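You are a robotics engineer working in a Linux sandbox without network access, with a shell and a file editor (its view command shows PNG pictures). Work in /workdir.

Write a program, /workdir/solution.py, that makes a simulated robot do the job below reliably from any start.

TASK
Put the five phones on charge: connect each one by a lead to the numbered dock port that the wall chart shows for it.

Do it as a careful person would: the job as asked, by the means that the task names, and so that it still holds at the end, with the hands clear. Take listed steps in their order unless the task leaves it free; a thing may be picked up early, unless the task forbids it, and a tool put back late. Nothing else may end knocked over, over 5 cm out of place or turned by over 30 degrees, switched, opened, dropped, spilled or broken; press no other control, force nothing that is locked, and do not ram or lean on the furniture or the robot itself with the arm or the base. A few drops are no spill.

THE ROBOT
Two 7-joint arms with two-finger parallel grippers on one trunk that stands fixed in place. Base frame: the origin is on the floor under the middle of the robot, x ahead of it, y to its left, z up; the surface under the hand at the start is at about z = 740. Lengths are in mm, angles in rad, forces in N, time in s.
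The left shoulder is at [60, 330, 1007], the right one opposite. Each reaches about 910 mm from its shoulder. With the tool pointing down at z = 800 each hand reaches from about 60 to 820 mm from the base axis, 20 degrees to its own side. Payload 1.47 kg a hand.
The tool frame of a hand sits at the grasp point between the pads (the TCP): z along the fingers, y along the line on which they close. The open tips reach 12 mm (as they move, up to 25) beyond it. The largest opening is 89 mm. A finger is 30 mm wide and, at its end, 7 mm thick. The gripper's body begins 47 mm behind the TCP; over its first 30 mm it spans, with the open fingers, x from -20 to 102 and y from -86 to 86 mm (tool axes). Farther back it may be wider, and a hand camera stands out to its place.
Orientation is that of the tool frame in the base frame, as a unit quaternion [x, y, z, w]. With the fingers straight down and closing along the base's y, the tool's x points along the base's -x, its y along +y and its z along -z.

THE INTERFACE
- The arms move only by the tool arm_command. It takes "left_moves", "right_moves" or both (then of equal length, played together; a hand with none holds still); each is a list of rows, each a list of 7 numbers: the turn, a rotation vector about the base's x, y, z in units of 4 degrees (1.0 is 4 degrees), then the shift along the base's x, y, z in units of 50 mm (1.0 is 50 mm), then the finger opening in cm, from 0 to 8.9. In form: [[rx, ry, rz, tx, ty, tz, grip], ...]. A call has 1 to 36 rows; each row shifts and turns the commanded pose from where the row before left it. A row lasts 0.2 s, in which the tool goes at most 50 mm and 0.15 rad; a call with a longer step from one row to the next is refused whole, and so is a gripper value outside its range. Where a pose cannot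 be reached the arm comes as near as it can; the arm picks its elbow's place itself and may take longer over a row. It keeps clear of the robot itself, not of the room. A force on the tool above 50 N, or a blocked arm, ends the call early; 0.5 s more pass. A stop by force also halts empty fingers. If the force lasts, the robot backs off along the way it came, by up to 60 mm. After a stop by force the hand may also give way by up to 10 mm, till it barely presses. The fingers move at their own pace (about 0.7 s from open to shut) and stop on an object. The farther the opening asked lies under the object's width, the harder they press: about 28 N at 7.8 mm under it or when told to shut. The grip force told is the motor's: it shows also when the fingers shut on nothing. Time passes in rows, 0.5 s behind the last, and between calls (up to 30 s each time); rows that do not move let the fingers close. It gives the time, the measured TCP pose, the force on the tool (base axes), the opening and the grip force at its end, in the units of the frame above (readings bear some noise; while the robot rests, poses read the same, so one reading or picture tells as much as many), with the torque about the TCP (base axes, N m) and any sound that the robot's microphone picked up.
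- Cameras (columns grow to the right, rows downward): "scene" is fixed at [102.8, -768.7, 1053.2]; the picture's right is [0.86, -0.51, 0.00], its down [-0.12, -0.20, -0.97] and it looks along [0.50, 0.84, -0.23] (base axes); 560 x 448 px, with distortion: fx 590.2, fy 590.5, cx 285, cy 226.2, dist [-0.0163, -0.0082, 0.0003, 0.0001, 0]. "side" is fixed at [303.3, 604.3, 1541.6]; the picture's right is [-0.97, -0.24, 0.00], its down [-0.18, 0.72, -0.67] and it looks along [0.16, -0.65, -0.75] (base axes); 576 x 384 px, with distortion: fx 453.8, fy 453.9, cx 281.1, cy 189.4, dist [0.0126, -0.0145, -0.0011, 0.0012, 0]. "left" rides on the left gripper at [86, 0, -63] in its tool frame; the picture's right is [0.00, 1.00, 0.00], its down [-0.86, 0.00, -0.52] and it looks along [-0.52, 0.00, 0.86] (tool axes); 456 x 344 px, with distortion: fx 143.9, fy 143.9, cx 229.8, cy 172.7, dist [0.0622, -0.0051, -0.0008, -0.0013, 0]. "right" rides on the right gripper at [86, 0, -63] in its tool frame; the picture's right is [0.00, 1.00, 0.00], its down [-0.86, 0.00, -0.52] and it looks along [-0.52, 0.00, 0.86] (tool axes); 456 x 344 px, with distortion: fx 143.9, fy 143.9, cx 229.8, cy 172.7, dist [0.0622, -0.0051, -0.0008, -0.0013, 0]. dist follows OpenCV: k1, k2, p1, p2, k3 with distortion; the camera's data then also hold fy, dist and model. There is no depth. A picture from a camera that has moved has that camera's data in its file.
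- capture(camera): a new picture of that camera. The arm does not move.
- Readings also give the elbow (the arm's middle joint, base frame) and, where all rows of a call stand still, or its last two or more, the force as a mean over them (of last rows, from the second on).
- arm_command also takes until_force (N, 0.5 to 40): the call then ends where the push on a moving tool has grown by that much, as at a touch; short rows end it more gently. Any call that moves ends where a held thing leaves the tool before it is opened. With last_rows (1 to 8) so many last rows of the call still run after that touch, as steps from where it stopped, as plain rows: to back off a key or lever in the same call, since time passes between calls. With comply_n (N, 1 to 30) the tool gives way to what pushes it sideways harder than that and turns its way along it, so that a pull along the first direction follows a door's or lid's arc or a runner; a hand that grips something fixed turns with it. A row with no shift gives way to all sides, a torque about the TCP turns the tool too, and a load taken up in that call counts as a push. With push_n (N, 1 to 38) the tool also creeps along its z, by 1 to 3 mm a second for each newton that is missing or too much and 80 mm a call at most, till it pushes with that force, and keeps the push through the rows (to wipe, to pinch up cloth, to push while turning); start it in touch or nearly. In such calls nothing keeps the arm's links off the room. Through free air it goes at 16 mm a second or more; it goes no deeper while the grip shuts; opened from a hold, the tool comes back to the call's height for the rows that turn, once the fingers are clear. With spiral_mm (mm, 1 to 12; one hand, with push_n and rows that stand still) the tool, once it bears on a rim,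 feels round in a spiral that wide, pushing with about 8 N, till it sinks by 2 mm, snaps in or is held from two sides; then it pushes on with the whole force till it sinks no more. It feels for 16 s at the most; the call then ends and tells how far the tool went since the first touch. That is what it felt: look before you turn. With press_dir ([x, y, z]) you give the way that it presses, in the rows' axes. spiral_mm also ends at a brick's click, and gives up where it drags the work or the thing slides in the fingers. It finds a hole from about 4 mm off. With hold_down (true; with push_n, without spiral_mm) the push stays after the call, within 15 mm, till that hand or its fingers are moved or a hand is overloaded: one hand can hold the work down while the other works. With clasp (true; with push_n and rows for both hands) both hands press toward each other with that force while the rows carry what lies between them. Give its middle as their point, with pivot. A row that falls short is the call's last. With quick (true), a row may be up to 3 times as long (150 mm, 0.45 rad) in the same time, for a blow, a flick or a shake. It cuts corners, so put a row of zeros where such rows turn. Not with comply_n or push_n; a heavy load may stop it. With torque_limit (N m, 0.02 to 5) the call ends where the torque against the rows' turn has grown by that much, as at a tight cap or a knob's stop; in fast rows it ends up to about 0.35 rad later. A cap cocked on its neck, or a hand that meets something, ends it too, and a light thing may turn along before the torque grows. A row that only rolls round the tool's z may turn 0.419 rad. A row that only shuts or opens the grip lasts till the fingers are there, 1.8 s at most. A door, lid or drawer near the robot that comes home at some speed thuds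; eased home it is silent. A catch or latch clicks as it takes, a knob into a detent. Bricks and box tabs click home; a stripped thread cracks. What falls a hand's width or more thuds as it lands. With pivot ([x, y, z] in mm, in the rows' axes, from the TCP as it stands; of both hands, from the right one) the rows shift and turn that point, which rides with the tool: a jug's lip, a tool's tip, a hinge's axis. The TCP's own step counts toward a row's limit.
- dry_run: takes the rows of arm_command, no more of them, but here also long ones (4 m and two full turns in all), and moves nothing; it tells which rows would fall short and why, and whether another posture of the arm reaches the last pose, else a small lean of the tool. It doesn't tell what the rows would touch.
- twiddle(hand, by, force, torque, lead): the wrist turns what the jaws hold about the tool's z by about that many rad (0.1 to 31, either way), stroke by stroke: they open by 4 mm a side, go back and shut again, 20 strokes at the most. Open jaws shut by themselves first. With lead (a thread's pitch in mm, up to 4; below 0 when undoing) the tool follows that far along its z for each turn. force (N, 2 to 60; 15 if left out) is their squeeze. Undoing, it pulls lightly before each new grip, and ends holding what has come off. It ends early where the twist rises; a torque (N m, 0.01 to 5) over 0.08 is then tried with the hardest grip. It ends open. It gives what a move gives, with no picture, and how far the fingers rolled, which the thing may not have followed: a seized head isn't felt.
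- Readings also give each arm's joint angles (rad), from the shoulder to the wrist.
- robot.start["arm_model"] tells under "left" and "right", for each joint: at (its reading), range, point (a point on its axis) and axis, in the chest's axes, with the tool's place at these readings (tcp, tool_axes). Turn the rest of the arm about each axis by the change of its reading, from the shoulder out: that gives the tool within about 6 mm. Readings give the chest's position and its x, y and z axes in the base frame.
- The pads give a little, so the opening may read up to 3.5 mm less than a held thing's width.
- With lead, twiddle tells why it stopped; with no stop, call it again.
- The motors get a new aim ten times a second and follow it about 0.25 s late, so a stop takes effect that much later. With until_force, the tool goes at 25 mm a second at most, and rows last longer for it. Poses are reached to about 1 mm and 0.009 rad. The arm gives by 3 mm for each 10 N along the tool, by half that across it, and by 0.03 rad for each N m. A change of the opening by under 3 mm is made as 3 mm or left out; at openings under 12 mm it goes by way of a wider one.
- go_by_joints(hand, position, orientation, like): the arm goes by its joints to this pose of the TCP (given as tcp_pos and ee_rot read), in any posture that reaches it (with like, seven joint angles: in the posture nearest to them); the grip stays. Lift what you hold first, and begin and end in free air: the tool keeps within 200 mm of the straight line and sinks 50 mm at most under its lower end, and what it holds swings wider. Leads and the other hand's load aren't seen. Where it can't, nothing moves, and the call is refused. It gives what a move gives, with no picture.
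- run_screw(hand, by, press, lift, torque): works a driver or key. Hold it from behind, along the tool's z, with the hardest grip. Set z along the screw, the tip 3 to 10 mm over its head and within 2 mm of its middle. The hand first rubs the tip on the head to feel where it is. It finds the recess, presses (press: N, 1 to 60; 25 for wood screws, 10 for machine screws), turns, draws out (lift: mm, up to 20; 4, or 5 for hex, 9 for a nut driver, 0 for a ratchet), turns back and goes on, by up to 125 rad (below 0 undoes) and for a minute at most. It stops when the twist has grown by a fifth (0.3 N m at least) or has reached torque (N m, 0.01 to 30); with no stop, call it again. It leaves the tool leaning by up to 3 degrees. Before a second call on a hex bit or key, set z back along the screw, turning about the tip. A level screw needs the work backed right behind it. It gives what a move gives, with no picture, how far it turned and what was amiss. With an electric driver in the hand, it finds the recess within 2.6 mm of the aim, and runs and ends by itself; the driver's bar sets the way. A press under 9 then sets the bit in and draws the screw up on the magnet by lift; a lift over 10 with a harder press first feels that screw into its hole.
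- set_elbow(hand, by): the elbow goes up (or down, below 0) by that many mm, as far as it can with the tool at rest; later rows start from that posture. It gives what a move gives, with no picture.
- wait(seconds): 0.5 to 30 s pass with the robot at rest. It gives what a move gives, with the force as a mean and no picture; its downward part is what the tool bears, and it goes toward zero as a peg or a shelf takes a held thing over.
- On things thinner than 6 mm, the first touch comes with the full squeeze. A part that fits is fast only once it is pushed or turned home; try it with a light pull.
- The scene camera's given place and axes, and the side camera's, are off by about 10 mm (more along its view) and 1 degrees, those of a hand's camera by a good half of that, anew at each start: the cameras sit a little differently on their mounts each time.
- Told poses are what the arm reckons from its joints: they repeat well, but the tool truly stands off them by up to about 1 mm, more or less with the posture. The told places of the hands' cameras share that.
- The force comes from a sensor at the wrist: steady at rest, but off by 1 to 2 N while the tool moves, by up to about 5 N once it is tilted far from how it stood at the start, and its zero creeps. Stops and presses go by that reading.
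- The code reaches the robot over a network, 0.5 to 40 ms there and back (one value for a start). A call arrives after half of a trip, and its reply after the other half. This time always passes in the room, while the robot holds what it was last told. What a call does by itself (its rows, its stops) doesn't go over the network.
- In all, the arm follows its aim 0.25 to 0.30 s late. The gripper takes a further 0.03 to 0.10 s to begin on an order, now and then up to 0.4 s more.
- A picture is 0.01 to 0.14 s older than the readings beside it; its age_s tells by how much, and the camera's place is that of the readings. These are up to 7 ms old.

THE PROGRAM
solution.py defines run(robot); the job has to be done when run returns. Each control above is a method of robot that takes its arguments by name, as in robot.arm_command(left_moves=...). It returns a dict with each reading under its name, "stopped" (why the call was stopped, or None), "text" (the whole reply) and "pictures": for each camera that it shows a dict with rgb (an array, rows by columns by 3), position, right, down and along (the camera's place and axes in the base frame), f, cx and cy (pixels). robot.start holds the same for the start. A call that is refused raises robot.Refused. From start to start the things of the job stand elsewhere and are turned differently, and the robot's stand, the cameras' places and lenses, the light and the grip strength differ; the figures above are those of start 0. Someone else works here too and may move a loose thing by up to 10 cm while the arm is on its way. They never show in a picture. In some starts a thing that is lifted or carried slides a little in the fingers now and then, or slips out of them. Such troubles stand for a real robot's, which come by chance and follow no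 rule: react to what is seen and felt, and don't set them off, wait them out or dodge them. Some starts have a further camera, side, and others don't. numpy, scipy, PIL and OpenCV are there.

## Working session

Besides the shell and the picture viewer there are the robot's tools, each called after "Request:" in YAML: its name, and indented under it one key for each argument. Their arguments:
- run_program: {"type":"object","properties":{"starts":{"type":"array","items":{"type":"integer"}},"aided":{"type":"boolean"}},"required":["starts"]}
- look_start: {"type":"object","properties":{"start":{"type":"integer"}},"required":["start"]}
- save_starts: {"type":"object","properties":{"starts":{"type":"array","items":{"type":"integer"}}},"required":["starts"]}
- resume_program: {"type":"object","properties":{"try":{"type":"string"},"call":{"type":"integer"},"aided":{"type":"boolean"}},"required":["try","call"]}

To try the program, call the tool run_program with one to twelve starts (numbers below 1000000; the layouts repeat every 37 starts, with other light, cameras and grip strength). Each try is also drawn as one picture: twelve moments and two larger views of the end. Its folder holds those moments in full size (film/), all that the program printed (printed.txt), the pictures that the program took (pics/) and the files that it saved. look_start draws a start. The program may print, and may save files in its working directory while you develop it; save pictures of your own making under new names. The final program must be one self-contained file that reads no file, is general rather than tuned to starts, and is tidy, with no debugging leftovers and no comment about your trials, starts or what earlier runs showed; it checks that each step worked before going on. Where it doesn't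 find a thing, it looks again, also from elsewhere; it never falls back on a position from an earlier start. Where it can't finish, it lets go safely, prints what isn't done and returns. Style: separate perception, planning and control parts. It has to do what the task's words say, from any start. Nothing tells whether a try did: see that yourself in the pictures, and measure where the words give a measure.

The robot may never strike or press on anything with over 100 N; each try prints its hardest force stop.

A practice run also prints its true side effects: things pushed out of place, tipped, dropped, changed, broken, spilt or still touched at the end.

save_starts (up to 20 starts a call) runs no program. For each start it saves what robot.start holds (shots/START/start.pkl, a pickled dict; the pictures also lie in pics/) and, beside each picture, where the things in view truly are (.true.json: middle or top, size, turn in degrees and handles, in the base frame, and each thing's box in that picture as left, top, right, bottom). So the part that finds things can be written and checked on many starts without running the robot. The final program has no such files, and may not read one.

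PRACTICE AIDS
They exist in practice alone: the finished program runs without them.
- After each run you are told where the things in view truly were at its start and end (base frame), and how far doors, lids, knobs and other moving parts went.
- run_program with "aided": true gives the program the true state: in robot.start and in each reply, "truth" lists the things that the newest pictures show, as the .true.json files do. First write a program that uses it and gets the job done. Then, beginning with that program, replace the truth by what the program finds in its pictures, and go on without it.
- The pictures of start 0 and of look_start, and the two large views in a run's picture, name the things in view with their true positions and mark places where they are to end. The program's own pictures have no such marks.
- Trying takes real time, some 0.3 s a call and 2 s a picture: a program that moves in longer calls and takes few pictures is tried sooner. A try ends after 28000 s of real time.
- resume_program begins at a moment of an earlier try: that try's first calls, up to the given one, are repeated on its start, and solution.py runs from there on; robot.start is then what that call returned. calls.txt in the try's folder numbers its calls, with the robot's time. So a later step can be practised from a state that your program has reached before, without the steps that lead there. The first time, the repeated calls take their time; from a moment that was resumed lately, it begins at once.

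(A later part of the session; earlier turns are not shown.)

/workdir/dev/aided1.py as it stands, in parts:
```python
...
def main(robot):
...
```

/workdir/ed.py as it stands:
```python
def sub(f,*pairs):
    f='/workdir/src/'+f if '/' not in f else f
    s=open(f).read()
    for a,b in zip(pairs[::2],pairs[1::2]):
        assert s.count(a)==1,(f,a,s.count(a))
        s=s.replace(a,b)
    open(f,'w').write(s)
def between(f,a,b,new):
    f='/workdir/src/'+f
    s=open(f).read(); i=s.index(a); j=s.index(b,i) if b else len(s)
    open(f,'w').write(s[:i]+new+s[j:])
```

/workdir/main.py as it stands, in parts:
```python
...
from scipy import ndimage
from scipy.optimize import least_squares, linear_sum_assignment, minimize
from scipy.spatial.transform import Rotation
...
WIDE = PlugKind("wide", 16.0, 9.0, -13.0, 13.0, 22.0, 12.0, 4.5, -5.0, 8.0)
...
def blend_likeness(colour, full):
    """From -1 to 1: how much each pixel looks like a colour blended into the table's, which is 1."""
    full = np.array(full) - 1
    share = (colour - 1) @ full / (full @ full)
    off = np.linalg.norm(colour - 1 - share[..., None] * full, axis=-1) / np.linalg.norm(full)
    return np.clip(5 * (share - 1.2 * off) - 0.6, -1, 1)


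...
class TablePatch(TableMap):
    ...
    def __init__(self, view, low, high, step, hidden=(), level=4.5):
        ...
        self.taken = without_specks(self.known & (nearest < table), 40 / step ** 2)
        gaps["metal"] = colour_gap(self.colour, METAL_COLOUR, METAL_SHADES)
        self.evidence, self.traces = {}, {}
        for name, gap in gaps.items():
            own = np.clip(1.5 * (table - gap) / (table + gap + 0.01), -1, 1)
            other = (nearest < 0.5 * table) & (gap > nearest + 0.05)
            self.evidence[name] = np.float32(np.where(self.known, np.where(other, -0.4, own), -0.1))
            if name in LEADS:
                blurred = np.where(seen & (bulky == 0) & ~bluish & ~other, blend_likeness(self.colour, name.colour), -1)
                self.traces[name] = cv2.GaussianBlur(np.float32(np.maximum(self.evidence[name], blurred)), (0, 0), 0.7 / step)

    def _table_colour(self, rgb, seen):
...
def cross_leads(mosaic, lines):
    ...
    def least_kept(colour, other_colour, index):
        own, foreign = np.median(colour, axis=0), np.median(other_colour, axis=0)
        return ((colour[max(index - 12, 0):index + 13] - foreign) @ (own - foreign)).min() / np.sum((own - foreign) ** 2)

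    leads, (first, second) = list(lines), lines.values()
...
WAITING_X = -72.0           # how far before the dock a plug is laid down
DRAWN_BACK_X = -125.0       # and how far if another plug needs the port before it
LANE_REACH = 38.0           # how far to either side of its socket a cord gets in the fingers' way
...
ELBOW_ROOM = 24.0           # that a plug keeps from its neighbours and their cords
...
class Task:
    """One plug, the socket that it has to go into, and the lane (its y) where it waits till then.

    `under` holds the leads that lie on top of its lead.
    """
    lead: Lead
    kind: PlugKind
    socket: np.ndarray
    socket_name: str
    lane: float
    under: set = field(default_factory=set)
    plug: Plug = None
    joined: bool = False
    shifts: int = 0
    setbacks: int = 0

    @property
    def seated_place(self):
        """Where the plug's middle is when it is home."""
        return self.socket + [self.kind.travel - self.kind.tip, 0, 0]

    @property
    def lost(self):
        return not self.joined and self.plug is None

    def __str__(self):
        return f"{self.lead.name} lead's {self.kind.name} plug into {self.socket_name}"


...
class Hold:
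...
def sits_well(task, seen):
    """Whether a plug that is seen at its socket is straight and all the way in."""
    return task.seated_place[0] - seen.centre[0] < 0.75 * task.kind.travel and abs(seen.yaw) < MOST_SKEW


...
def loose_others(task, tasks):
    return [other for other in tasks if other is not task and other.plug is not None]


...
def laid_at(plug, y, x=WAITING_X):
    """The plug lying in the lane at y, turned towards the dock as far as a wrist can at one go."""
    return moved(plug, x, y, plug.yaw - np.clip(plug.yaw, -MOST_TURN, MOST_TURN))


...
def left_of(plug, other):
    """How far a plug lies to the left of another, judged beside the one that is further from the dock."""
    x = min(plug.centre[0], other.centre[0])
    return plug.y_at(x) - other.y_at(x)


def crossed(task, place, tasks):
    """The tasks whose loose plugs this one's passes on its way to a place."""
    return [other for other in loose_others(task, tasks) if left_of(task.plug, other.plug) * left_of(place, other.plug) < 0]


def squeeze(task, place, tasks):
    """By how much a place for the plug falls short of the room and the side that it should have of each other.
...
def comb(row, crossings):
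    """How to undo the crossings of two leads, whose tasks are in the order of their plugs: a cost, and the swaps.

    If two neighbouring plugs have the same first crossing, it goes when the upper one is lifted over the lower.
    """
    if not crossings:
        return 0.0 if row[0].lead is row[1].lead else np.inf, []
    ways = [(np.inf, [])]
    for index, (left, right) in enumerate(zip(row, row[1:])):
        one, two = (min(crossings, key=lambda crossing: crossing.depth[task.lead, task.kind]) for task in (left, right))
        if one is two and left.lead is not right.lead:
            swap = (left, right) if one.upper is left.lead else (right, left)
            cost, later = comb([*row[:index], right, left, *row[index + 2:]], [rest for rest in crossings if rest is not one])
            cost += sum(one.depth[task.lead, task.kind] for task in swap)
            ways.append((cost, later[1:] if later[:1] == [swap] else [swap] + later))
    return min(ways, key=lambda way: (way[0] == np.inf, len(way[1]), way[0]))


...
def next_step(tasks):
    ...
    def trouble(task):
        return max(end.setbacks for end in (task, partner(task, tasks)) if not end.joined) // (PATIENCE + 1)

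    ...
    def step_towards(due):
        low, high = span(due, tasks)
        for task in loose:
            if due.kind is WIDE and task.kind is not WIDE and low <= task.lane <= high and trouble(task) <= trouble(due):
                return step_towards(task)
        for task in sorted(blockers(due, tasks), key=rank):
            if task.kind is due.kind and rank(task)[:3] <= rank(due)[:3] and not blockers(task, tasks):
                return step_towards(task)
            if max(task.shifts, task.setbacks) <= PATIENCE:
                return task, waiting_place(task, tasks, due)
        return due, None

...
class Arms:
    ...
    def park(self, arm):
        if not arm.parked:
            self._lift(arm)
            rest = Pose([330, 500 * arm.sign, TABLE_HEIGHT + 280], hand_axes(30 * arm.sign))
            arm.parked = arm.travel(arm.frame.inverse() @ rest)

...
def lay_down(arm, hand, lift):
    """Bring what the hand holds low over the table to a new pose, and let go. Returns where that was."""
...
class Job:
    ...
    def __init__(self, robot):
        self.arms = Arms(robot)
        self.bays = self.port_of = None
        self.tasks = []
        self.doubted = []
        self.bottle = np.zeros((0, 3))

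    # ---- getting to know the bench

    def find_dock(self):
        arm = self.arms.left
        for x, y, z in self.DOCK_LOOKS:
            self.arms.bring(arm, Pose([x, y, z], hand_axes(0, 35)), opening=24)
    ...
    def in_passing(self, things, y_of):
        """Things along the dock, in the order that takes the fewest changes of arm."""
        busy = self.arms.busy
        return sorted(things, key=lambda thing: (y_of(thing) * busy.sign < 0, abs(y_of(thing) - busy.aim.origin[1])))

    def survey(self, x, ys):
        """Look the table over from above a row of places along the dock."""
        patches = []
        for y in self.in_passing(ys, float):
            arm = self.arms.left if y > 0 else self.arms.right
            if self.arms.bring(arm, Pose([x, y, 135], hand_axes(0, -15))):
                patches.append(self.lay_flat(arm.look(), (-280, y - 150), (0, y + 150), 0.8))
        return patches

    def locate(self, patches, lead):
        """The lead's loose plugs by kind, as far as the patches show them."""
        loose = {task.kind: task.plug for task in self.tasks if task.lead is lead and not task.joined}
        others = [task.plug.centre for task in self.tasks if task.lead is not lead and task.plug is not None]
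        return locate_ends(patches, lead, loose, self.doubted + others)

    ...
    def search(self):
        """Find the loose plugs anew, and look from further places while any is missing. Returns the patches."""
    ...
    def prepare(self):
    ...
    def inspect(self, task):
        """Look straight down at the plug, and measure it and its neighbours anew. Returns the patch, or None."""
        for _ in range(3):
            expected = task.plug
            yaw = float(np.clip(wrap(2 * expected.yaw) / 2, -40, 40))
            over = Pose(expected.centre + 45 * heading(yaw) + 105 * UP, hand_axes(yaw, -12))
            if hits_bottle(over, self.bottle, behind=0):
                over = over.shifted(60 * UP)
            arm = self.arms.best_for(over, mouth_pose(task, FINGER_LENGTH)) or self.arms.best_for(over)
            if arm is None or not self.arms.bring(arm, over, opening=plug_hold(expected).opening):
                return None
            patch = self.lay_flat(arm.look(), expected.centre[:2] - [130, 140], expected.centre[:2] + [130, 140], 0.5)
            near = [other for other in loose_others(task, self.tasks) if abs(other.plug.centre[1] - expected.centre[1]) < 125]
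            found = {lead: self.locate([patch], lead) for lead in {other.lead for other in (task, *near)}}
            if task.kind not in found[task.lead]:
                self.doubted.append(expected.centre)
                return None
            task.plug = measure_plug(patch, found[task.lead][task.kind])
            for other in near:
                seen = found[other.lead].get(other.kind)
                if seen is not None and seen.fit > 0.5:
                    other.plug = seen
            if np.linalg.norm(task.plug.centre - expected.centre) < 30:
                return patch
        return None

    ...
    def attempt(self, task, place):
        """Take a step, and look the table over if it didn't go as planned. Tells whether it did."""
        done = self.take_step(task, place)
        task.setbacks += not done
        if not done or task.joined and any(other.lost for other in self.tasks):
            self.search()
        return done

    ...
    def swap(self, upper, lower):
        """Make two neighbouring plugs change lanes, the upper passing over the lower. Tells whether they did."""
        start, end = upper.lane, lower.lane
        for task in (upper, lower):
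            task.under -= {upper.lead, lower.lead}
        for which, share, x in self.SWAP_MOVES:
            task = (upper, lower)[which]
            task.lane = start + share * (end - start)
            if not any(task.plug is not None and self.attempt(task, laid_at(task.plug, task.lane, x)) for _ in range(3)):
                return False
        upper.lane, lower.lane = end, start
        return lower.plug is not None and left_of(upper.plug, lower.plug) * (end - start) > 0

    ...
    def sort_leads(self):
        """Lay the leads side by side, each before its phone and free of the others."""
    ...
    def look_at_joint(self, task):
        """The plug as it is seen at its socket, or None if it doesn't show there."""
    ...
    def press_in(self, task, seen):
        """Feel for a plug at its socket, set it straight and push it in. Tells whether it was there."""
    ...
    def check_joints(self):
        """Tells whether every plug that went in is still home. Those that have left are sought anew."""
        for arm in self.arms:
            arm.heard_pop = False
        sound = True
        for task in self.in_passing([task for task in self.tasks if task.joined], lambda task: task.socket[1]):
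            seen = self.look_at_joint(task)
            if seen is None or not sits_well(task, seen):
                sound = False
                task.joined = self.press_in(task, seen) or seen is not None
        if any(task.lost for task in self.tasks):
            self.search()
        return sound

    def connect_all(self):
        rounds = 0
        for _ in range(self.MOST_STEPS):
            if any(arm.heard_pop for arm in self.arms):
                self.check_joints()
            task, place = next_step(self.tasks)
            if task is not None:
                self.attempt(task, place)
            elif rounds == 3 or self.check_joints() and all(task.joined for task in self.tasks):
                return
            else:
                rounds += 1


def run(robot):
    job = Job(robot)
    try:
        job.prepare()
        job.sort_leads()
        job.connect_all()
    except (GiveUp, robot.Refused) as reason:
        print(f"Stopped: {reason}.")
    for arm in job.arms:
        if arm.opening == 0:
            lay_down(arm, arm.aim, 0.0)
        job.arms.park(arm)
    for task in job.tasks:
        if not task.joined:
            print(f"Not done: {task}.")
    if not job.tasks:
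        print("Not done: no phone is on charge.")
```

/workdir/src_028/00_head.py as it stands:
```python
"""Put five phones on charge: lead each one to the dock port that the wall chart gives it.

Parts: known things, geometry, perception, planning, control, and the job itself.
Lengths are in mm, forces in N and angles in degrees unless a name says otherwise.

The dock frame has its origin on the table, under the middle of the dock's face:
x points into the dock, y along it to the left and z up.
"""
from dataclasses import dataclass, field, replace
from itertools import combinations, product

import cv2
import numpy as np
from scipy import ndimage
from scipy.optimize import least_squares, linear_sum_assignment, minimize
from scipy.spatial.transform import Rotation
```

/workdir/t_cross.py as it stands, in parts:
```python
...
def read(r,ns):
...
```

```bash
cd /workdir && cp -r src src_029 && cat > e1.py <<'E'
from ed import *
sub('00_head.py','least_squares, linear_sum_assignment, minimize','least_squares, linear_sum_assignment')
sub('45_plugs.py',
'''                blurred = np.where(seen & (bulky == 0) & ~bluish & ~other, blend_likeness(self.colour, name.colour), -1)
                self.traces[name] = cv2.GaussianBlur(np.float32(np.maximum(self.evidence[name], blurred)), (0, 0), 0.7 / step)
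''','''                thin = seen & (bulky == 0) & ~bluish & ~other
                trace = np.maximum(self.evidence[name], np.where(thin, blend_likeness(self.colour, name.colour), -1))
                self.traces[name] = cv2.GaussianBlur(np.float32(trace), (0, 0), 0.7 / step)
''',
'''        return ((colour[max(index - 12, 0):index + 13] - foreign) @ (own - foreign)).min() / np.sum((own - foreign) ** 2)
''','''        near = colour[max(index - 12, 0):index + 13]
        return ((near - foreign) @ (own - foreign)).min() / np.sum((own - foreign) ** 2)
''')
sub('50_plan.py',
'''    return [other for other in loose_others(task, tasks) if left_of(task.plug, other.plug) * left_of(place, other.plug) < 0]
''','''    return [other for other in loose_others(task, tasks)
            if left_of(task.plug, other.plug) * left_of(place, other.plug) < 0]
''',
'''    return [other for other in loose_others(task, tasks)
            if abs(other.plug.centre[1] - task.socket[1]) < LANE_REACH and other.plug.centre[0] > (WAITING_X + DRAWN_BACK_X) / 2
            or task.setbacks > other.setbacks and np.linalg.norm(other.plug.centre - task.plug.centre) < ELBOW_ROOM + 4]
''','''    def in_the_way(other):
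        x, y, _ = other.plug.centre
        buried = abs(y - task.socket[1]) < LANE_REACH and x > (WAITING_X + DRAWN_BACK_X) / 2
        crowds = np.linalg.norm(other.plug.centre - task.plug.centre) < ELBOW_ROOM + 4
        return buried or crowds and task.setbacks > other.setbacks

    return list(filter(in_the_way, loose_others(task, tasks)))
''',
'''            cost, later = comb([*row[:index], right, left, *row[index + 2:]], [rest for rest in crossings if rest is not one])
''','''            cost, later = comb([*row[:index], right, left, *row[index + 2:]],
                               [rest for rest in crossings if rest is not one])
''',
'''        for task in loose:
            if due.kind is WIDE and task.kind is not WIDE and low <= task.lane <= high and trouble(task) <= trouble(due):
                return step_towards(task)
''','''        for task in loose if due.kind is WIDE else ():
            if task.kind is not WIDE and low <= task.lane <= high and trouble(task) <= trouble(due):
                return step_towards(task)
''',
'''    `under` holds the leads that lie on top of its lead.
''','''    `under` holds the leads that lie on top of its lead. `checked` tells that it was seen to be home.
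''',
'''    joined: bool = False
''','''    joined: bool = False
    checked: bool = False
''')
sub('70_job.py',
'''            near = [other for other in loose_others(task, self.tasks) if abs(other.plug.centre[1] - expected.centre[1]) < 125]
''','''            near = [other for other in loose_others(task, self.tasks)
                    if abs(other.plug.centre[1] - expected.centre[1]) < 125]
''',
'''            if not any(task.plug is not None and self.attempt(task, laid_at(task.plug, task.lane, x)) for _ in range(3)):
                return False
''','''            tries = (self.attempt(task, laid_at(task.plug, task.lane, x)) for _ in range(3) if task.plug is not None)
            if not any(tries):
                return False
''',
'''        self.bottle = np.zeros((0, 3))

''','''        self.bottle = np.zeros((0, 3))

    @property
    def plugs(self):
        return [task.plug for task in self.tasks if task.plug is not None]

''',
'''        return patches

    @property
    def plugs(self):
        return [task.plug for task in self.tasks if task.plug is not None]

''','''        return patches

''',
'''        sound = True
        for task in self.in_passing([task for task in self.tasks if task.joined], lambda task: task.socket[1]):
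            seen = self.look_at_joint(task)
            if seen is None or not sits_well(task, seen):
                sound = False
                task.joined = self.press_in(task, seen) or seen is not None
        if any(task.lost for task in self.tasks):
            self.search()
        return sound
''','''        for task in self.in_passing([task for task in self.tasks if task.joined], lambda task: task.socket[1]):
            seen = self.look_at_joint(task)
            task.checked = seen is not None and sits_well(task, seen)
            if not task.checked:
                task.joined = self.press_in(task, seen) or seen is not None
        if any(task.lost for task in self.tasks):
            self.search()
        return all(task.checked for task in self.tasks)
''',
'''        """Tells whether every plug that went in is still home. Those that have left are sought anew."""
''','''        """Tells whether every plug is home. Those that stand out are pressed in, those that have left are sought."""
''',
'''            elif rounds == 3 or self.check_joints() and all(task.joined for task in self.tasks):
''','''            elif rounds == 3 or self.check_joints():
''')
between('70_job.py','\n\ndef run(robot):',None,'''
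    def finish(self):
        """Lay down whatever a hand still holds, take both hands clear, and say what isn't done."""
        for arm in self.arms:
            if arm.opening == 0:
                lay_down(arm, arm.aim, 0.0)
            self.arms.park(arm)
        for task in self.tasks:
            if not task.checked:
                print(f"Not seen to be home: {task}." if task.joined else f"Not done: {task}.")
        if not self.tasks:
            print("Not done: no phone is on charge.")


def run(robot):
    job = Job(robot)
    try:
        job.prepare()
        job.sort_leads()
        job.connect_all()
    except Exception as reason:  # whatever stops the work, the hands have to end empty and clear
        print(f"Stopped: {reason!r}")
    job.finish()
''')
E
python e1.py && cat > mk.py <<'E'
import glob,sys
def source(): return '\n\n\n'.join(open(f).read().strip('\n') for f in sorted(glob.glob('/workdir/src/*.py')))+'\n'
open('/workdir/main.py','w').write(source())
if len(sys.argv)>1:
    open('/workdir/solution.py','w').write(source()+''.join(open(f'/workdir/dev/{a}.py').read() for a in sys.argv[1:] if a!='final'))
E
python mk.py && python tmp/lint.py && cat dev/dbg.py | head -120; ls runs/029_start251 | grep -v shot_; cat runs/029_start251/printed.txt | head -30
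```

```text
unused ['_', '__iter__', '__matmul__', '__post_init__', '__str__', 'run']
1922 Counter({100: 48, 105: 43, 110: 29, 115: 20, 120: 2})

np.set_printoptions(suppress=True, linewidth=200, precision=1)
import sys as _s
def _true(arm, task):
    t = arm.robot.truth.get(f'{task.kind.name} {task.lead.name} plug')
    return t and (arm.frame.inner(t['centre']), float(wrap(t['yaw'] + 90)), t['tilt'], t['foot_top_z'])
def _hook(owner, name, before=None, after=None):
    f = owner[name] if isinstance(owner, dict) else getattr(owner, name)
    def g(*a, **k):
        fr = _s._getframe(1)
        if before: before(fr, *a, **k)
        r = f(*a, **k)
        if after: after(fr, r, *a, **k)
        return r
    owner.__setitem__(name, g) if isinstance(owner, dict) else setattr(owner, name, g)
_G = globals(); _n = lambda t: t.lead.name[:2] + t.kind.name[0].upper(); _total = [0]; ABORT = 14
def _state(fr, job, task, place):
    arm = job.arms.left; out = []
    for t in job.tasks:
        tr = _true(arm, t); n = _n(t)
        if t.joined: continue
        if t.plug is None: out.append(f'{n} ?{tr and tr[0]}'); continue
        bad = tr and (np.linalg.norm(tr[0][:2] - t.plug.centre[:2]) > 5 or abs(wrap(tr[1] - t.plug.yaw)) > 12)
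        out.append(f'{n} {t.plug.centre[0]:.0f},{t.plug.centre[1]:.0f},{t.plug.yaw:.0f}' + ''.join('<' + l.name[:2] for l in t.under) + (f' WRONG{tr[:2]}' if bad else ''))
    print('STATE', ' | '.join(out))
    if _total[0] >= ABORT: raise GiveUp('dev abort')
    print('TASK', task, place and place.centre)
_hook(Job, 'attempt', _state, lambda fr, r, *a: _total.__setitem__(0, _total[0] + (not r)))
def _inspected(fr, patch, job, t):
    tr = _true(job.arms.left, t); p = t.plug
    print('INSPECT', patch is not None, p.centre[:2], round(p.yaw), 'EDGE' * p.on_edge, round(p.fit, 2), 'err', *((p.pose.inner(tr[0])[:2], round(wrap(tr[1] - p.yaw)), tr[3]) if tr else ()))
_hook(Job, 'inspect', None, _inspected)
def _gripped(fr, rest, job, arm, hold, flip=0.0):
    L = fr.f_locals
    head = ('RELAY', 'to', L['place'].centre, '' if hold.on_plug else f'CORD {hold.pose.origin}', 'FLIP' * int(flip > 0)) if fr.f_code.co_name == 'relay' else ('GRIP', L['task'])
    print(*head, 'rest', round(rest, 1), 'width', arm.width, 'crowding', round(hold.crowding), 'run', hold.pose.inner(hold.entry.pose.origin)[:2])
_hook(Job, 'grip', None, _gripped)
def _pre(fr, arm, mouth, kind):
    L = fr.f_locals
    if (L['dy'], L['dz']) == (0, 0):
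        tr = _true(arm, L['task'])
def _pushed(fr, r, arm, mouth, kind):
    L = fr.f_locals
    if r != 'rim' or (L['dy'], L['dz']) == Job.AIMS[-1]: print('SEATED' if r == 'home' else 'PUSH ' + r, L['task'], (L['dy'], L['dz']), arm.pose.origin - L['mouth'].origin)
_hook(_G, 'push_home', None, _pushed)
_hook(Job, 'press_in', None, lambda fr, r, job, task, seen: print('PRESS', task, r, seen and (round(task.seated_place[0] - seen.centre[0], 1), seen.yaw)))
_hook(_G, 'measure_joint', None, lambda fr, p, view, lead, kind, at: print('JOINT', lead.name, kind.name, *((at[:2] - p.centre[:2], p.yaw, round(p.fit, 2)) if p else ('unseen',))))
_hook(_G, 'search_dock', None, lambda fr, r, *a: print('dock', r[0].origin, round(r[1], 2)))
_hook(_G, 'calibrate', None, lambda fr, r, *a: print('cal', r[0].origin, r[1], round(r[2], 2)))
_hook(_G, 'match_chart', None, lambda fr, r, bays, c: print('chart', r, [(round(b.hue), round(b.socket_width, 1)) for b in bays]))
_hook(Job, 'study_tangle', None, lambda fr, r, *a: print('TANGLE', *[f"{c.upper.name[:2]}/{c.lower.name[:2]}:{c.depth[c.upper, WIDE]:.0f},{c.depth[c.lower, WIDE]:.0f}" + '?' * int(c.sure < 0.8) for c in r]))
_hook(Job, 'unhook', lambda fr, job, swaps: print('TANGLE comb', *[_n(u) + '/' + _n(l) for u, l in swaps]))
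_hook(Job, 'swap', None, lambda fr, r, *a: print('SWAPPED' if r else 'SWAP FAILED'))
calls.txt
film
film.png
log.txt
pics
printed.txt
solution.py
```

```bash
cd /workdir && python mk.py final && python -c "import solution; print('ok')" && tail -32 solution.py && grep -n -i "truth\|pickle\|open(\|start [0-9]\|layout\|debug" solution.py; ls runs | sed 's/.*start//' | sort -n | tail -3; df -h /workdir | tail -1
```

```text
ok
            if any(arm.heard_pop for arm in self.arms):
                self.check_joints()
            task, place = next_step(self.tasks)
            if task is not None:
                self.attempt(task, place)
            elif rounds == 3 or self.check_joints():
                return
            else:
                rounds += 1

    def finish(self):
        """Lay down whatever a hand still holds, take both hands clear, and say what isn't done."""
        for arm in self.arms:
            if arm.opening == 0:
                lay_down(arm, arm.aim, 0.0)
            self.arms.park(arm)
        for task in self.tasks:
            if not task.checked:
                print(f"Not seen to be home: {task}." if task.joined else f"Not done: {task}.")
        if not self.tasks:
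            print("Not done: no phone is on charge.")


def run(robot):
    job = Job(robot)
    try:
        job.prepare()
        job.sort_leads()
        job.connect_all()
    except Exception as reason:  # whatever stops the work, the hands have to end empty and clear
        print(f"Stopped: {reason!r}")
    job.finish()
247
249
251
/dev/vda        252G  9.7G   72G  12% /
```

Request:
run_program:
  starts: [289,269,287,291,280,265,259,261,283,275,294,295]

```text
start 289: the program ran to its end; ended at 817 s after 466 calls; force stops 0; side effects: none; picture: runs/030_start289/film.png
truly, at the start (base frame, mm): white charging lead middle [306.0, 267.0, 742.0]; wide white plug middle [429.0, 261.0, 744.0], turned -123.0 degrees; slim white plug middle [399.0, 215.0, 744.0], turned -123.0 degrees; black charging lead middle [276.0, 130.0, 742.0]; wide black plug middle [391.0, 154.0, 744.0], turned -91.0 degrees; slim black plug middle [390.0, 100.0, 744.0], turned -91.0 degrees; purple charging lead middle [329.0, -5.0, 742.0]; wide purple plug middle [443.0, 23.0, 744.0], turned -90.0 degrees; slim purple plug middle [444.0, -31.0, 744.0], turned -90.0 degrees; pink charging lead middle [275.0, -131.0, 742.0]; wide pink plug middle [367.0, -57.0, 744.0], turned -65.0 degrees; slim pink plug middle [391.0, -106.0, 744.0], turned -65.0 degrees; grey charging lead middle [260.0, -235.0, 742.0]; wide grey plug middle [352.0, -161.0, 744.0], turned -64.0 degrees; round grey plug middle [379.0, -208.0, 744.0], turned -64.0 degrees; yellow cased phone middle [560.0, -167.0, 789.0], turned -90.0 degrees
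truly, at the end (base frame, mm): white charging lead middle [394.0, 178.0, 761.0]; wide white plug middle [484.0, 93.0, 760.0], turned -91.0 degrees; slim white plug middle [488.0, 249.0, 789.0], turned -90.0 degrees; black charging lead middle [413.0, 17.0, 763.0]; wide black plug middle [484.0, -115.0, 760.0], turned -90.0 degrees; slim black plug middle [488.0, 145.0, 789.0], turned -89.0 degrees; purple charging lead middle [378.0, 114.0, 757.0]; wide purple plug middle [484.0, 197.0, 760.0], turned -90.0 degrees; slim purple plug middle [488.0, 41.0, 789.0], turned -90.0 degrees; pink charging lead middle [392.0, -121.0, 758.0]; wide pink plug middle [484.0, -219.0, 760.0], turned -91.0 degrees; slim pink plug middle [488.0, -63.0, 789.0], turned -90.0 degrees; grey charging lead middle [384.0, -113.0, 754.0]; wide grey plug middle [483.0, -12.0, 760.0], turned -86.0 degrees; round grey plug middle [492.0, -167.0, 789.0], turned -90.0 degrees; swab tube middle [262.0, 483.0, 780.0], turned -90.0 degrees

start 269: the program ran to its end; ended at 3214 s after 1921 calls; force stops 0; side effects: none; picture: runs/030_start269/film.png
truly, at the start (base frame, mm): white charging lead middle [348.0, 118.0, 743.0]; wide white plug middle [463.0, 141.0, 745.0], turned -91.0 degrees; slim white plug middle [461.0, 92.0, 744.0], turned -91.0 degrees; black charging lead middle [416.0, 121.0, 743.0]; wide black plug middle [530.0, 96.0, 744.0], turned -113.0 degrees; slim black plug middle [508.0, 46.0, 744.0], turned -115.0 degrees; purple charging lead middle [436.0, -43.0, 743.0]; wide purple plug middle [536.0, -15.0, 744.0], turned -68.0 degrees; slim purple plug middle [556.0, -65.0, 744.0], turned -68.0 degrees; pink charging lead middle [367.0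, -84.0, 742.0]; wide pink plug middle [473.0, -31.0, 744.0], turned -77.0 degrees; slim pink plug middle [485.0, -84.0, 744.0], turned -77.0 degrees; grey charging lead middle [371.0, -303.0, 742.0]; wide grey plug middle [445.0, -212.0, 744.0], turned -53.0 degrees; round grey plug middle [482.0, -253.0, 744.0], turned -53.0 degrees; screen spray middle [362.0, 267.0, 793.0], turned -90.0 degrees
truly, at the end (base frame, mm): white charging lead middle [509.0, -32.0, 763.0]; wide white plug middle [584.0, -164.0, 760.0], turned -91.0 degrees; slim white plug middle [588.0, 95.0, 789.0], turned -89.0 degrees; black charging lead middle [456.0, 100.0, 761.0]; wide black plug middle [584.0, 43.0, 760.0], turned -91.0 degrees; slim black plug middle [530.0, 194.0, 746.0], turned 109.0 degrees; purple charging lead middle [483.0, 87.0, 756.0]; wide purple plug middle [584.0, 146.0, 760.0], turned -87.0 degrees; slim purple plug middle [588.0, -9.0, 789.0], turned -91.0 degrees; pink charging lead middle [491.0, -172.0, 758.0]; wide pink plug middle [584.0, -268.0, 760.0], turned -90.0 degrees; slim pink plug middle [587.0, -113.0, 788.0], turned -89.0 degrees; grey charging lead middle [485.0, -162.0, 754.0]; wide grey plug middle [584.0, -61.0, 760.0], turned -89.0 degrees; round grey plug middle [591.0, -217.0, 789.0], turned -90.0 degrees; swab tube middle [362.0, 433.0, 780.0], turned -90.0 degrees
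Not seen to be home: white lead's slim plug into phone 2 from the left.
Not seen to be home: white lead's wide plug into port 4.
Not done: black lead's slim plug into phone 1 from the left.
Not seen to be home: black lead's wide plug into port 2.
Not seen to be home: purple lead's slim plug into phone 3 from the left.
Not seen to be home: purple lead's wide plug into port 1.
Not seen to be home: pink lead's slim plug into phone 4 from the left.
Not seen to be home: pink lead's wide plug into port 5.
Not seen to be home: grey lead's round plug into phone 5 from the left.
Not seen to be home: grey lead's wide plug into port 3.

start 287: the program ran to its end; ended at 1744 s after 982 calls; force stops 0; side effects: none; picture: runs/030_start287/film.png
truly, at the start (base frame, mm): white charging lead middle [325.0, 188.0, 743.0]; wide white plug middle [411.0, 266.0, 744.0], turned -68.0 degrees; slim white plug middle [440.0, 218.0, 744.0], turned -59.0 degrees; black charging lead middle [298.0, 172.0, 744.0]; wide black plug middle [416.0, 158.0, 745.0], turned -110.0 degrees; slim black plug middle [396.0, 108.0, 744.0], turned -109.0 degrees; purple charging lead middle [313.0, 42.0, 742.0]; wide purple plug middle [431.0, 48.0, 744.0], turned -100.0 degrees; slim purple plug middle [421.0, -5.0, 744.0], turned -100.0 degrees; pink charging lead middle [334.0, -146.0, 743.0]; wide pink plug middle [435.0, -76.0, 744.0], turned -66.0 degrees; slim pink plug middle [444.0, -129.0, 744.0], turned -66.0 degrees; grey charging lead middle [337.0, -213.0, 743.0]; wide grey plug middle [449.0, -176.0, 744.0], turned -82.0 degrees; round grey plug middle [458.0, -230.0, 744.0], turned -86.0 degrees; blue cased phone middle [582.0, 249.0, 789.0], turned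 -90.0 degrees
truly, at the end (base frame, mm): white charging lead middle [413.0, 18.0, 764.0]; wide white plug middle [483.0, -114.0, 760.0], turned -91.0 degrees; slim white plug middle [488.0, 145.0, 789.0], turned -89.0 degrees; black charging lead middle [392.0, 174.0, 759.0]; wide black plug middle [483.0, 93.0, 759.0], turned -91.0 degrees; slim black plug middle [487.0, 249.0, 789.0], turned -90.0 degrees; purple charging lead middle [377.0, 113.0, 757.0]; wide purple plug middle [483.0, 197.0, 760.0], turned -89.0 degrees; slim purple plug middle [488.0, 41.0, 789.0], turned -90.0 degrees; pink charging lead middle [391.0, -132.0, 756.0]; wide pink plug middle [484.0, -219.0, 760.0], turned -90.0 degrees; slim pink plug middle [488.0, -63.0, 788.0], turned -90.0 degrees; grey charging lead middle [385.0, -113.0, 754.0]; wide grey plug middle [484.0, -11.0, 760.0], turned -90.0 degrees; round grey plug middle [491.0, -167.0, 789.0], turned -90.0 degrees; swab tube middle [262.0, 483.0, 780.0], turned -90.0 degrees

start 291: the program ran to its end; ended at 962 s after 546 calls; force stops 0; side effects: none; picture: runs/030_start291/film.png
truly, at the start (base frame, mm): white charging lead middle [384.0, 377.0, 742.0]; wide white plug middle [505.0, 393.0, 744.0], turned -107.0 degrees; slim white plug middle [489.0, 342.0, 744.0], turned -107.0 degrees; black charging lead middle [374.0, 276.0, 742.0]; wide black plug middle [482.0, 230.0, 744.0], turned -126.0 degrees; slim black plug middle [450.0, 187.0, 744.0], turned -126.0 degrees; purple charging lead middle [352.0, 54.0, 743.0]; wide purple plug middle [438.0, 122.0, 744.0], turned -74.0 degrees; slim purple plug middle [476.0, 77.0, 744.0], turned -68.0 degrees; pink charging lead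 middle [356.0, 52.0, 745.0]; wide pink plug middle [468.0, 40.0, 744.0], turned 87.0 degrees; slim pink plug middle [454.0, -4.0, 744.0], turned 58.0 degrees; grey charging lead middle [367.0, -37.0, 743.0]; wide grey plug middle [474.0, -86.0, 744.0], turned -127.0 degrees; round grey plug middle [444.0, -132.0, 744.0], turned -127.0 degrees; blue cased phone middle [632.0, 349.0, 789.0], turned -90.0 degrees
truly, at the end (base frame, mm): white charging lead middle [444.0, 276.0, 761.0]; wide white plug middle [534.0, 193.0, 760.0], turned -90.0 degrees; slim white plug middle [538.0, 349.0, 789.0], turned -90.0 degrees; black charging lead middle [464.0, 115.0, 764.0]; wide black plug middle [534.0, -15.0, 760.0], turned -90.0 degrees; slim black plug middle [538.0, 245.0, 789.0], turned -89.0 degrees; purple charging lead middle [480.0, 155.0, 758.0]; wide purple plug middle [533.0, 296.0, 760.0], turned -88.0 degrees; slim purple plug middle [538.0, 141.0, 789.0], turned -90.0 degrees; pink charging lead middle [480.0, -7.0, 760.0]; wide pink plug middle [534.0, -118.0, 760.0], turned 86.0 degrees; slim pink plug middle [538.0, 37.0, 789.0], turned 91.0 degrees; grey charging lead middle [435.0, 20.0, 756.0]; wide grey plug middle [534.0, 89.0, 760.0], turned -90.0 degrees; round grey plug middle [541.0, -67.0, 789.0], turned -90.0 degrees; dust brush middle [312.0, 530.0, 784.0], turned -90.0 degrees

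start 280: the program ran to its end; ended at 1129 s after 615 calls; force stops 0; side effects: none; picture: runs/030_start280/film.png
truly, at the start (base frame, mm): white charging lead middle [347.0, 225.0, 742.0]; wide white plug middle [465.0, 228.0, 744.0], turned -102.0 degrees; slim white plug middle [454.0, 175.0, 744.0], turned -102.0 degrees; black charging lead middle [438.0, 142.0, 743.0]; wide black plug middle [527.0, 213.0, 744.0], turned -61.0 degrees; slim black plug middle [553.0, 166.0, 744.0], turned -61.0 degrees; purple charging lead middle [433.0, 28.0, 743.0]; wide purple plug middle [518.0, 109.0, 744.0], turned -58.0 degrees; slim purple plug middle [545.0, 64.0, 744.0], turned -63.0 degrees; pink charging lead middle [397.0, -32.0, 743.0]; wide pink plug middle [513.0, -21.0, 745.0], turned -94.0 degrees; slim pink plug middle [507.0, -74.0, 744.0], turned -99.0 degrees; grey charging lead middle [398.0, -231.0, 742.0]; wide grey plug middle [485.0, -152.0, 744.0], turned -61.0 degrees; round grey plug middle [515.0, -197.0, 744.0], turned -61.0 degrees; blue cased phone middle [682.0, 299.0, 789.0], turned -90.0 degrees
truly, at the end (base frame, mm): white charging lead middle [492.0, 221.0, 760.0]; wide white plug middle [584.0, 143.0, 760.0], turned -90.0 degrees; slim white plug middle [588.0, 299.0, 789.0], turned -90.0 degrees; black charging lead middle [509.0, 69.0, 766.0]; wide black plug middle [583.0, -65.0, 760.0], turned -91.0 degrees; slim black plug middle [588.0, 195.0, 789.0], turned -90.0 degrees; purple charging lead middle [476.0, 167.0, 758.0]; wide purple plug middle [583.0, 247.0, 760.0], turned -89.0 degrees; slim purple plug middle [587.0, 92.0, 788.0], turned -93.0 degrees; pink charging lead middle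 [491.0, -68.0, 758.0]; wide pink plug middle [583.0, -168.0, 760.0], turned -94.0 degrees; slim pink plug middle [588.0, -13.0, 789.0], turned -90.0 degrees; grey charging lead middle [483.0, -61.0, 754.0]; wide grey plug middle [583.0, 39.0, 760.0], turned -89.0 degrees; round grey plug middle [591.0, -117.0, 789.0], turned -90.0 degrees; swab tube middle [362.0, 533.0, 780.0], turned -90.0 degrees

start 265: the program ran to its end; ended at 1313 s after 752 calls; force stops 0; side effects: none; picture: runs/030_start265/film.png
truly, at the start (base frame, mm): white charging lead middle [308.0, 212.0, 742.0]; wide white plug middle [420.0, 248.0, 744.0], turned -86.0 degrees; slim white plug middle [424.0, 194.0, 744.0], turned -86.0 degrees; black charging lead middle [273.0, 111.0, 742.0]; wide black plug middle [389.0, 132.0, 744.0], turned -93.0 degrees; slim black plug middle [386.0, 78.0, 744.0], turned -93.0 degrees; purple charging lead middle [324.0, 50.0, 742.0]; wide purple plug middle [446.0, 57.0, 744.0], turned -114.0 degrees; slim purple plug middle [425.0, 7.0, 744.0], turned -114.0 degrees; pink charging lead middle [277.0, -140.0, 743.0]; wide pink plug middle [386.0, -79.0, 744.0], turned -69.0 degrees; slim pink plug middle [386.0, -134.0, 744.0], turned -70.0 degrees; grey charging lead middle [252.0, -208.0, 743.0]; wide grey plug middle [363.0, -180.0, 744.0], turned -92.0 degrees; round grey plug middle [373.0, -234.0, 744.0], turned -90.0 degrees; yellow cased phone middle [560.0, -167.0, 789.0], turned -90.0 degrees
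truly, at the end (base frame, mm): white charging lead middle [393.0, 171.0, 760.0]; wide white plug middle [484.0, 93.0, 760.0], turned -90.0 degrees; slim white plug middle [488.0, 249.0, 789.0], turned -90.0 degrees; black charging lead middle [413.0, 15.0, 765.0]; wide black plug middle [484.0, -115.0, 760.0], turned -90.0 degrees; slim black plug middle [488.0, 145.0, 789.0], turned -90.0 degrees; purple charging lead middle [381.0, 100.0, 757.0]; wide purple plug middle [484.0, 197.0, 760.0], turned -90.0 degrees; slim purple plug middle [488.0, 41.0, 789.0], turned -90.0 degrees; pink charging lead middle [390.0, -132.0, 756.0]; wide pink plug middle [484.0, -218.0, 760.0], turned -91.0 degrees; slim pink plug middle [487.0, -64.0, 788.0], turned -85.0 degrees; grey charging lead middle [384.0, -113.0, 754.0]; wide grey plug middle [484.0, -11.0, 760.0], turned -89.0 degrees; round grey plug middle [491.0, -167.0, 789.0], turned -90.0 degrees; swab tube middle [262.0, 483.0, 780.0], turned -90.0 degrees

start 259: the program ran to its end; ended at 1078 s after 617 calls; force stops 0; side effects: none; picture: runs/030_start259/film.png
truly, at the start (base frame, mm): white charging lead middle [311.0, 241.0, 743.0]; wide white plug middle [423.0, 270.0, 744.0], turned -85.0 degrees; slim white plug middle [427.0, 218.0, 744.0], turned -97.0 degrees; black charging lead middle [311.0, 187.0, 743.0]; wide black plug middle [427.0, 170.0, 744.0], turned -106.0 degrees; slim black plug middle [407.0, 120.0, 744.0], turned -110.0 degrees; purple charging lead middle [302.0, 41.0, 742.0]; wide purple plug middle [419.0, 24.0, 744.0], turned -111.0 degrees; slim purple plug middle [399.0, -26.0, 744.0], turned -111.0 degrees; pink charging lead middle [334.0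, -109.0, 742.0]; wide pink plug middle [447.0, -76.0, 744.0], turned -87.0 degrees; slim pink plug middle [450.0, -130.0, 744.0], turned -87.0 degrees; grey charging lead middle [267.0, -178.0, 742.0]; wide grey plug middle [383.0, -153.0, 744.0], turned -91.0 degrees; round grey plug middle [385.0, -208.0, 744.0], turned -91.0 degrees; red cased phone middle [582.0, 145.0, 789.0], turned -90.0 degrees
truly, at the end (base frame, mm): white charging lead middle [393.0, 171.0, 760.0]; wide white plug middle [484.0, 93.0, 760.0], turned -91.0 degrees; slim white plug middle [488.0, 249.0, 789.0], turned -89.0 degrees; black charging lead middle [413.0, 16.0, 763.0]; wide black plug middle [484.0, -115.0, 760.0], turned -91.0 degrees; slim black plug middle [487.0, 144.0, 788.0], turned -87.0 degrees; purple charging lead middle [377.0, 116.0, 758.0]; wide purple plug middle [484.0, 197.0, 760.0], turned -90.0 degrees; slim purple plug middle [487.0, 41.0, 789.0], turned -92.0 degrees; pink charging lead middle [392.0, -121.0, 758.0]; wide pink plug middle [484.0, -219.0, 760.0], turned -91.0 degrees; slim pink plug middle [488.0, -63.0, 789.0], turned -90.0 degrees; grey charging lead middle [384.0, -112.0, 754.0]; wide grey plug middle [484.0, -11.0, 760.0], turned -89.0 degrees; round grey plug middle [491.0, -167.0, 789.0], turned -90.0 degrees; white caddy middle [447.0, 467.0, 753.0], turned -90.0 degrees

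start 261: the program ran to its end; ended at 1312 s after 740 calls; force stops 0; side effects: none; picture: runs/030_start261/film.png
truly, at the start (base frame, mm): white charging lead middle [310.0, 102.0, 743.0]; wide white plug middle [422.0, 154.0, 744.0], turned -77.0 degrees; slim white plug middle [421.0, 99.0, 744.0], turned -81.0 degrees; black charging lead middle [272.0, 35.0, 743.0]; wide black plug middle [389.0, 37.0, 744.0], turned -100.0 degrees; slim black plug middle [379.0, -16.0, 744.0], turned -105.0 degrees; purple charging lead middle [336.0, -72.0, 743.0]; wide purple plug middle [444.0, -26.0, 744.0], turned -76.0 degrees; slim purple plug middle [453.0, -80.0, 744.0], turned -80.0 degrees; pink charging lead middle [273.0, -130.0, 743.0]; wide pink plug middle [382.0, -155.0, 745.0], turned -124.0 degrees; slim pink plug middle [367.0, -210.0, 744.0], turned -117.0 degrees; grey charging lead middle [257.0, -275.0, 742.0]; wide grey plug middle [375.0, -263.0, 744.0], turned -97.0 degrees; round grey plug middle [372.0, -317.0, 744.0], turned -97.0 degrees; yellow cased phone middle [560.0, -267.0, 789.0], turned -90.0 degrees
truly, at the end (base frame, mm): white charging lead middle [393.0, 71.0, 760.0]; wide white plug middle [484.0, -7.0, 760.0], turned -90.0 degrees; slim white plug middle [487.0, 149.0, 789.0], turned -90.0 degrees; black charging lead middle [412.0, -83.0, 763.0]; wide black plug middle [484.0, -215.0, 760.0], turned -91.0 degrees; slim black plug middle [488.0, 45.0, 789.0], turned -89.0 degrees; purple charging lead middle [378.0, 15.0, 758.0]; wide purple plug middle [484.0, 97.0, 760.0], turned -90.0 degrees; slim purple plug middle [488.0, -59.0, 789.0], turned -90.0 degrees; pink charging lead middle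 [391.0, -221.0, 758.0]; wide pink plug middle [484.0, -319.0, 760.0], turned -91.0 degrees; slim pink plug middle [487.0, -163.0, 788.0], turned -91.0 degrees; grey charging lead middle [384.0, -212.0, 754.0]; wide grey plug middle [484.0, -111.0, 760.0], turned -89.0 degrees; round grey plug middle [490.0, -267.0, 789.0], turned -90.0 degrees; swab tube middle [262.0, 383.0, 780.0], turned -90.0 degrees

start 283: the program ran to its end; ended at 799 s after 450 calls; force stops 0; side effects: none; picture: runs/030_start283/film.png
truly, at the start (base frame, mm): white charging lead middle [303.0, 404.0, 742.0]; wide white plug middle [421.0, 403.0, 744.0], turned -104.0 degrees; slim white plug middle [408.0, 350.0, 744.0], turned -104.0 degrees; black charging lead middle [317.0, 223.0, 742.0]; wide black plug middle [418.0, 281.0, 744.0], turned -74.0 degrees; slim black plug middle [434.0, 229.0, 744.0], turned -74.0 degrees; purple charging lead middle [344.0, 93.0, 743.0]; wide purple plug middle [455.0, 131.0, 744.0], turned -85.0 degrees; slim purple plug middle [461.0, 78.0, 744.0], turned -84.0 degrees; pink charging lead middle [272.0, 110.0, 742.0]; wide pink plug middle [375.0, 167.0, 744.0], turned -74.0 degrees; slim pink plug middle [390.0, 115.0, 744.0], turned -75.0 degrees; grey charging lead middle [309.0, -84.0, 742.0]; wide grey plug middle [424.0, -59.0, 744.0], turned -91.0 degrees; round grey plug middle [427.0, -113.0, 744.0], turned -91.0 degrees; blue cased phone middle [582.0, 349.0, 789.0], turned -90.0 degrees
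truly, at the end (base frame, mm): white charging lead middle [398.0, 293.0, 768.0]; wide white plug middle [484.0, 193.0, 760.0], turned -90.0 degrees; slim white plug middle [487.0, 349.0, 789.0], turned -89.0 degrees; black charging lead middle [416.0, 117.0, 763.0]; wide black plug middle [484.0, -15.0, 760.0], turned -90.0 degrees; slim black plug middle [488.0, 245.0, 789.0], turned -89.0 degrees; purple charging lead middle [393.0, -20.0, 758.0]; wide purple plug middle [484.0, -118.0, 760.0], turned -91.0 degrees; slim purple plug middle [488.0, 37.0, 789.0], turned -90.0 degrees; pink charging lead middle [377.0, 216.0, 757.0]; wide pink plug middle [484.0, 297.0, 760.0], turned -90.0 degrees; slim pink plug middle [487.0, 141.0, 789.0], turned -91.0 degrees; grey charging lead middle [384.0, -11.0, 754.0]; wide grey plug middle [484.0, 89.0, 760.0], turned -89.0 degrees; round grey plug middle [492.0, -67.0, 789.0], turned -90.0 degrees; dust brush middle [262.0, 530.0, 784.0], turned -90.0 degrees

start 275: the program ran to its end; ended at 1063 s after 594 calls; force stops 0; side effects: none; picture: runs/030_start275/film.png
truly, at the start (base frame, mm): white charging lead middle [311.0, 262.0, 743.0]; wide white plug middle [406.0, 289.0, 744.0], turned -101.0 degrees; slim white plug middle [441.0, 245.0, 744.0], turned -90.0 degrees; black charging lead middle [309.0, 188.0, 743.0]; wide black plug middle [421.0, 155.0, 744.0], turned -117.0 degrees; slim black plug middle [397.0, 110.0, 744.0], turned -119.0 degrees; purple charging lead middle [290.0, -21.0, 742.0]; wide purple plug middle [401.0, 17.0, 744.0], turned -84.0 degrees; slim purple plug middle [407.0, -37.0, 744.0], turned -84.0 degrees; pink charging lead middle [325.0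, -104.0, 742.0]; wide pink plug middle [442.0, -90.0, 744.0], turned -95.0 degrees; slim pink plug middle [436.0, -143.0, 744.0], turned -96.0 degrees; grey charging lead middle [258.0, -167.0, 742.0]; wide grey plug middle [367.0, -185.0, 744.0], turned -112.0 degrees; round grey plug middle [363.0, -237.0, 744.0], turned -118.0 degrees; screen spray middle [262.0, 317.0, 793.0], turned -90.0 degrees
truly, at the end (base frame, mm): white charging lead middle [392.0, 171.0, 760.0]; wide white plug middle [484.0, 93.0, 760.0], turned -90.0 degrees; slim white plug middle [488.0, 249.0, 789.0], turned -90.0 degrees; black charging lead middle [413.0, 17.0, 763.0]; wide black plug middle [484.0, -115.0, 760.0], turned -90.0 degrees; slim black plug middle [488.0, 145.0, 789.0], turned -90.0 degrees; purple charging lead middle [377.0, 117.0, 758.0]; wide purple plug middle [484.0, 197.0, 760.0], turned -89.0 degrees; slim purple plug middle [487.0, 42.0, 788.0], turned -92.0 degrees; pink charging lead middle [392.0, -120.0, 758.0]; wide pink plug middle [483.0, -218.0, 760.0], turned -92.0 degrees; slim pink plug middle [488.0, -63.0, 788.0], turned -91.0 degrees; grey charging lead middle [384.0, -111.0, 754.0]; wide grey plug middle [484.0, -11.0, 760.0], turned -89.0 degrees; round grey plug middle [491.0, -167.0, 789.0], turned -90.0 degrees; swab tube middle [262.0, 483.0, 780.0], turned -90.0 degrees

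start 294: the program ran to its end; ended at 811 s after 459 calls; force stops 0; side effects: none; picture: runs/030_start294/film.png
truly, at the start (base frame, mm): white charging lead middle [285.0, 322.0, 742.0]; wide white plug middle [395.0, 363.0, 744.0], turned -83.0 degrees; slim white plug middle [402.0, 309.0, 744.0], turned -83.0 degrees; black charging lead middle [310.0, 246.0, 742.0]; wide black plug middle [427.0, 258.0, 744.0], turned -98.0 degrees; slim black plug middle [420.0, 204.0, 744.0], turned -98.0 degrees; purple charging lead middle [292.0, 104.0, 742.0]; wide purple plug middle [407.0, 130.0, 744.0], turned -90.0 degrees; slim purple plug middle [406.0, 76.0, 744.0], turned -90.0 degrees; pink charging lead middle [278.0, 23.0, 742.0]; wide pink plug middle [395.0, 23.0, 744.0], turned -103.0 degrees; slim pink plug middle [383.0, -30.0, 744.0], turned -103.0 degrees; grey charging lead middle [293.0, -158.0, 742.0]; wide grey plug middle [388.0, -89.0, 744.0], turned -67.0 degrees; round grey plug middle [413.0, -137.0, 744.0], turned -67.0 degrees; yellow cased phone middle [560.0, -67.0, 789.0], turned -90.0 degrees
truly, at the end (base frame, mm): white charging lead middle [392.0, 271.0, 760.0]; wide white plug middle [484.0, 193.0, 760.0], turned -90.0 degrees; slim white plug middle [488.0, 349.0, 789.0], turned -90.0 degrees; black charging lead middle [412.0, 118.0, 763.0]; wide black plug middle [483.0, -14.0, 760.0], turned -92.0 degrees; slim black plug middle [488.0, 245.0, 789.0], turned -90.0 degrees; purple charging lead middle [378.0, 216.0, 758.0]; wide purple plug middle [484.0, 297.0, 760.0], turned -90.0 degrees; slim purple plug middle [488.0, 142.0, 789.0], turned -90.0 degrees; pink charging lead middle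 [392.0, -21.0, 758.0]; wide pink plug middle [484.0, -119.0, 760.0], turned -90.0 degrees; slim pink plug middle [488.0, 37.0, 789.0], turned -90.0 degrees; grey charging lead middle [384.0, -13.0, 754.0]; wide grey plug middle [483.0, 88.0, 760.0], turned -86.0 degrees; round grey plug middle [492.0, -67.0, 789.0], turned -90.0 degrees; dust brush middle [262.0, 530.0, 784.0], turned -90.0 degrees

start 295: the program ran to its end; ended at 1063 s after 606 calls; force stops 0; side effects: none; picture: runs/030_start295/film.png
truly, at the start (base frame, mm): white charging lead middle [305.0, 140.0, 743.0]; wide white plug middle [382.0, 228.0, 744.0], turned -53.0 degrees; slim white plug middle [414.0, 185.0, 744.0], turned -57.0 degrees; black charging lead middle [327.0, 77.0, 743.0]; wide black plug middle [432.0, 122.0, 744.0], turned -76.0 degrees; slim black plug middle [447.0, 72.0, 744.0], turned -81.0 degrees; purple charging lead middle [312.0, -30.0, 742.0]; wide purple plug middle [430.0, -24.0, 744.0], turned -101.0 degrees; slim purple plug middle [420.0, -78.0, 744.0], turned -101.0 degrees; pink charging lead middle [284.0, -155.0, 742.0]; wide pink plug middle [400.0, -135.0, 744.0], turned -93.0 degrees; slim pink plug middle [397.0, -189.0, 744.0], turned -93.0 degrees; grey charging lead middle [298.0, -315.0, 742.0]; wide grey plug middle [386.0, -236.0, 744.0], turned -62.0 degrees; round grey plug middle [416.0, -282.0, 744.0], turned -62.0 degrees; red cased phone middle [582.0, 95.0, 789.0], turned -90.0 degrees
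truly, at the end (base frame, mm): white charging lead middle [392.0, 122.0, 760.0]; wide white plug middle [483.0, 43.0, 760.0], turned -91.0 degrees; slim white plug middle [488.0, 199.0, 789.0], turned -90.0 degrees; black charging lead middle [415.0, -34.0, 762.0]; wide black plug middle [484.0, -165.0, 760.0], turned -90.0 degrees; slim black plug middle [487.0, 94.0, 788.0], turned -87.0 degrees; purple charging lead middle [377.0, 64.0, 758.0]; wide purple plug middle [483.0, 147.0, 760.0], turned -89.0 degrees; slim purple plug middle [488.0, -8.0, 789.0], turned -90.0 degrees; pink charging lead middle [392.0, -170.0, 758.0]; wide pink plug middle [484.0, -268.0, 760.0], turned -91.0 degrees; slim pink plug middle [488.0, -113.0, 789.0], turned -90.0 degrees; grey charging lead middle [385.0, -162.0, 754.0]; wide grey plug middle [484.0, -61.0, 760.0], turned -90.0 degrees; round grey plug middle [492.0, -217.0, 789.0], turned -90.0 degrees; swab tube middle [262.0, 433.0, 780.0], turned -90.0 degrees
```

```bash
cd /workdir && ls runs/030_start269 runs/030_start269/film; ls runs/030_start269/pics | wc -l; ls runs/030_start269/pics | tail -5; head -5 runs/030_start269/calls.txt | cut -c1-300; tail -5 runs/030_start269/calls.txt | cut -c1-300
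```

```text
runs/030_start269:
calls.txt
film
film.png
pics
printed.txt
solution.py

runs/030_start269/film:
00_0s.png
01_82s.png
02_140s.png
03_284s.png
04_547s.png
05_833s.png
06_1028s.png
07_1406s.png
08_1921s.png
09_2487s.png
10_2757s.png
11_3214s.png
466
991_left.png
997_right.json
997_right.png
999_right.json
999_right.png
1 4.6 s go_by_joints
2 7.9 s go_by_joints
3 8.8 s arm_command
4 8.9 s capture
5 10.6 s arm_command
1917 3208.3 s capture
1918 3210.0 s arm_command
1919 3210.0 s capture
1920 3211.6 s arm_command
1921 3214.3 s go_by_joints
```

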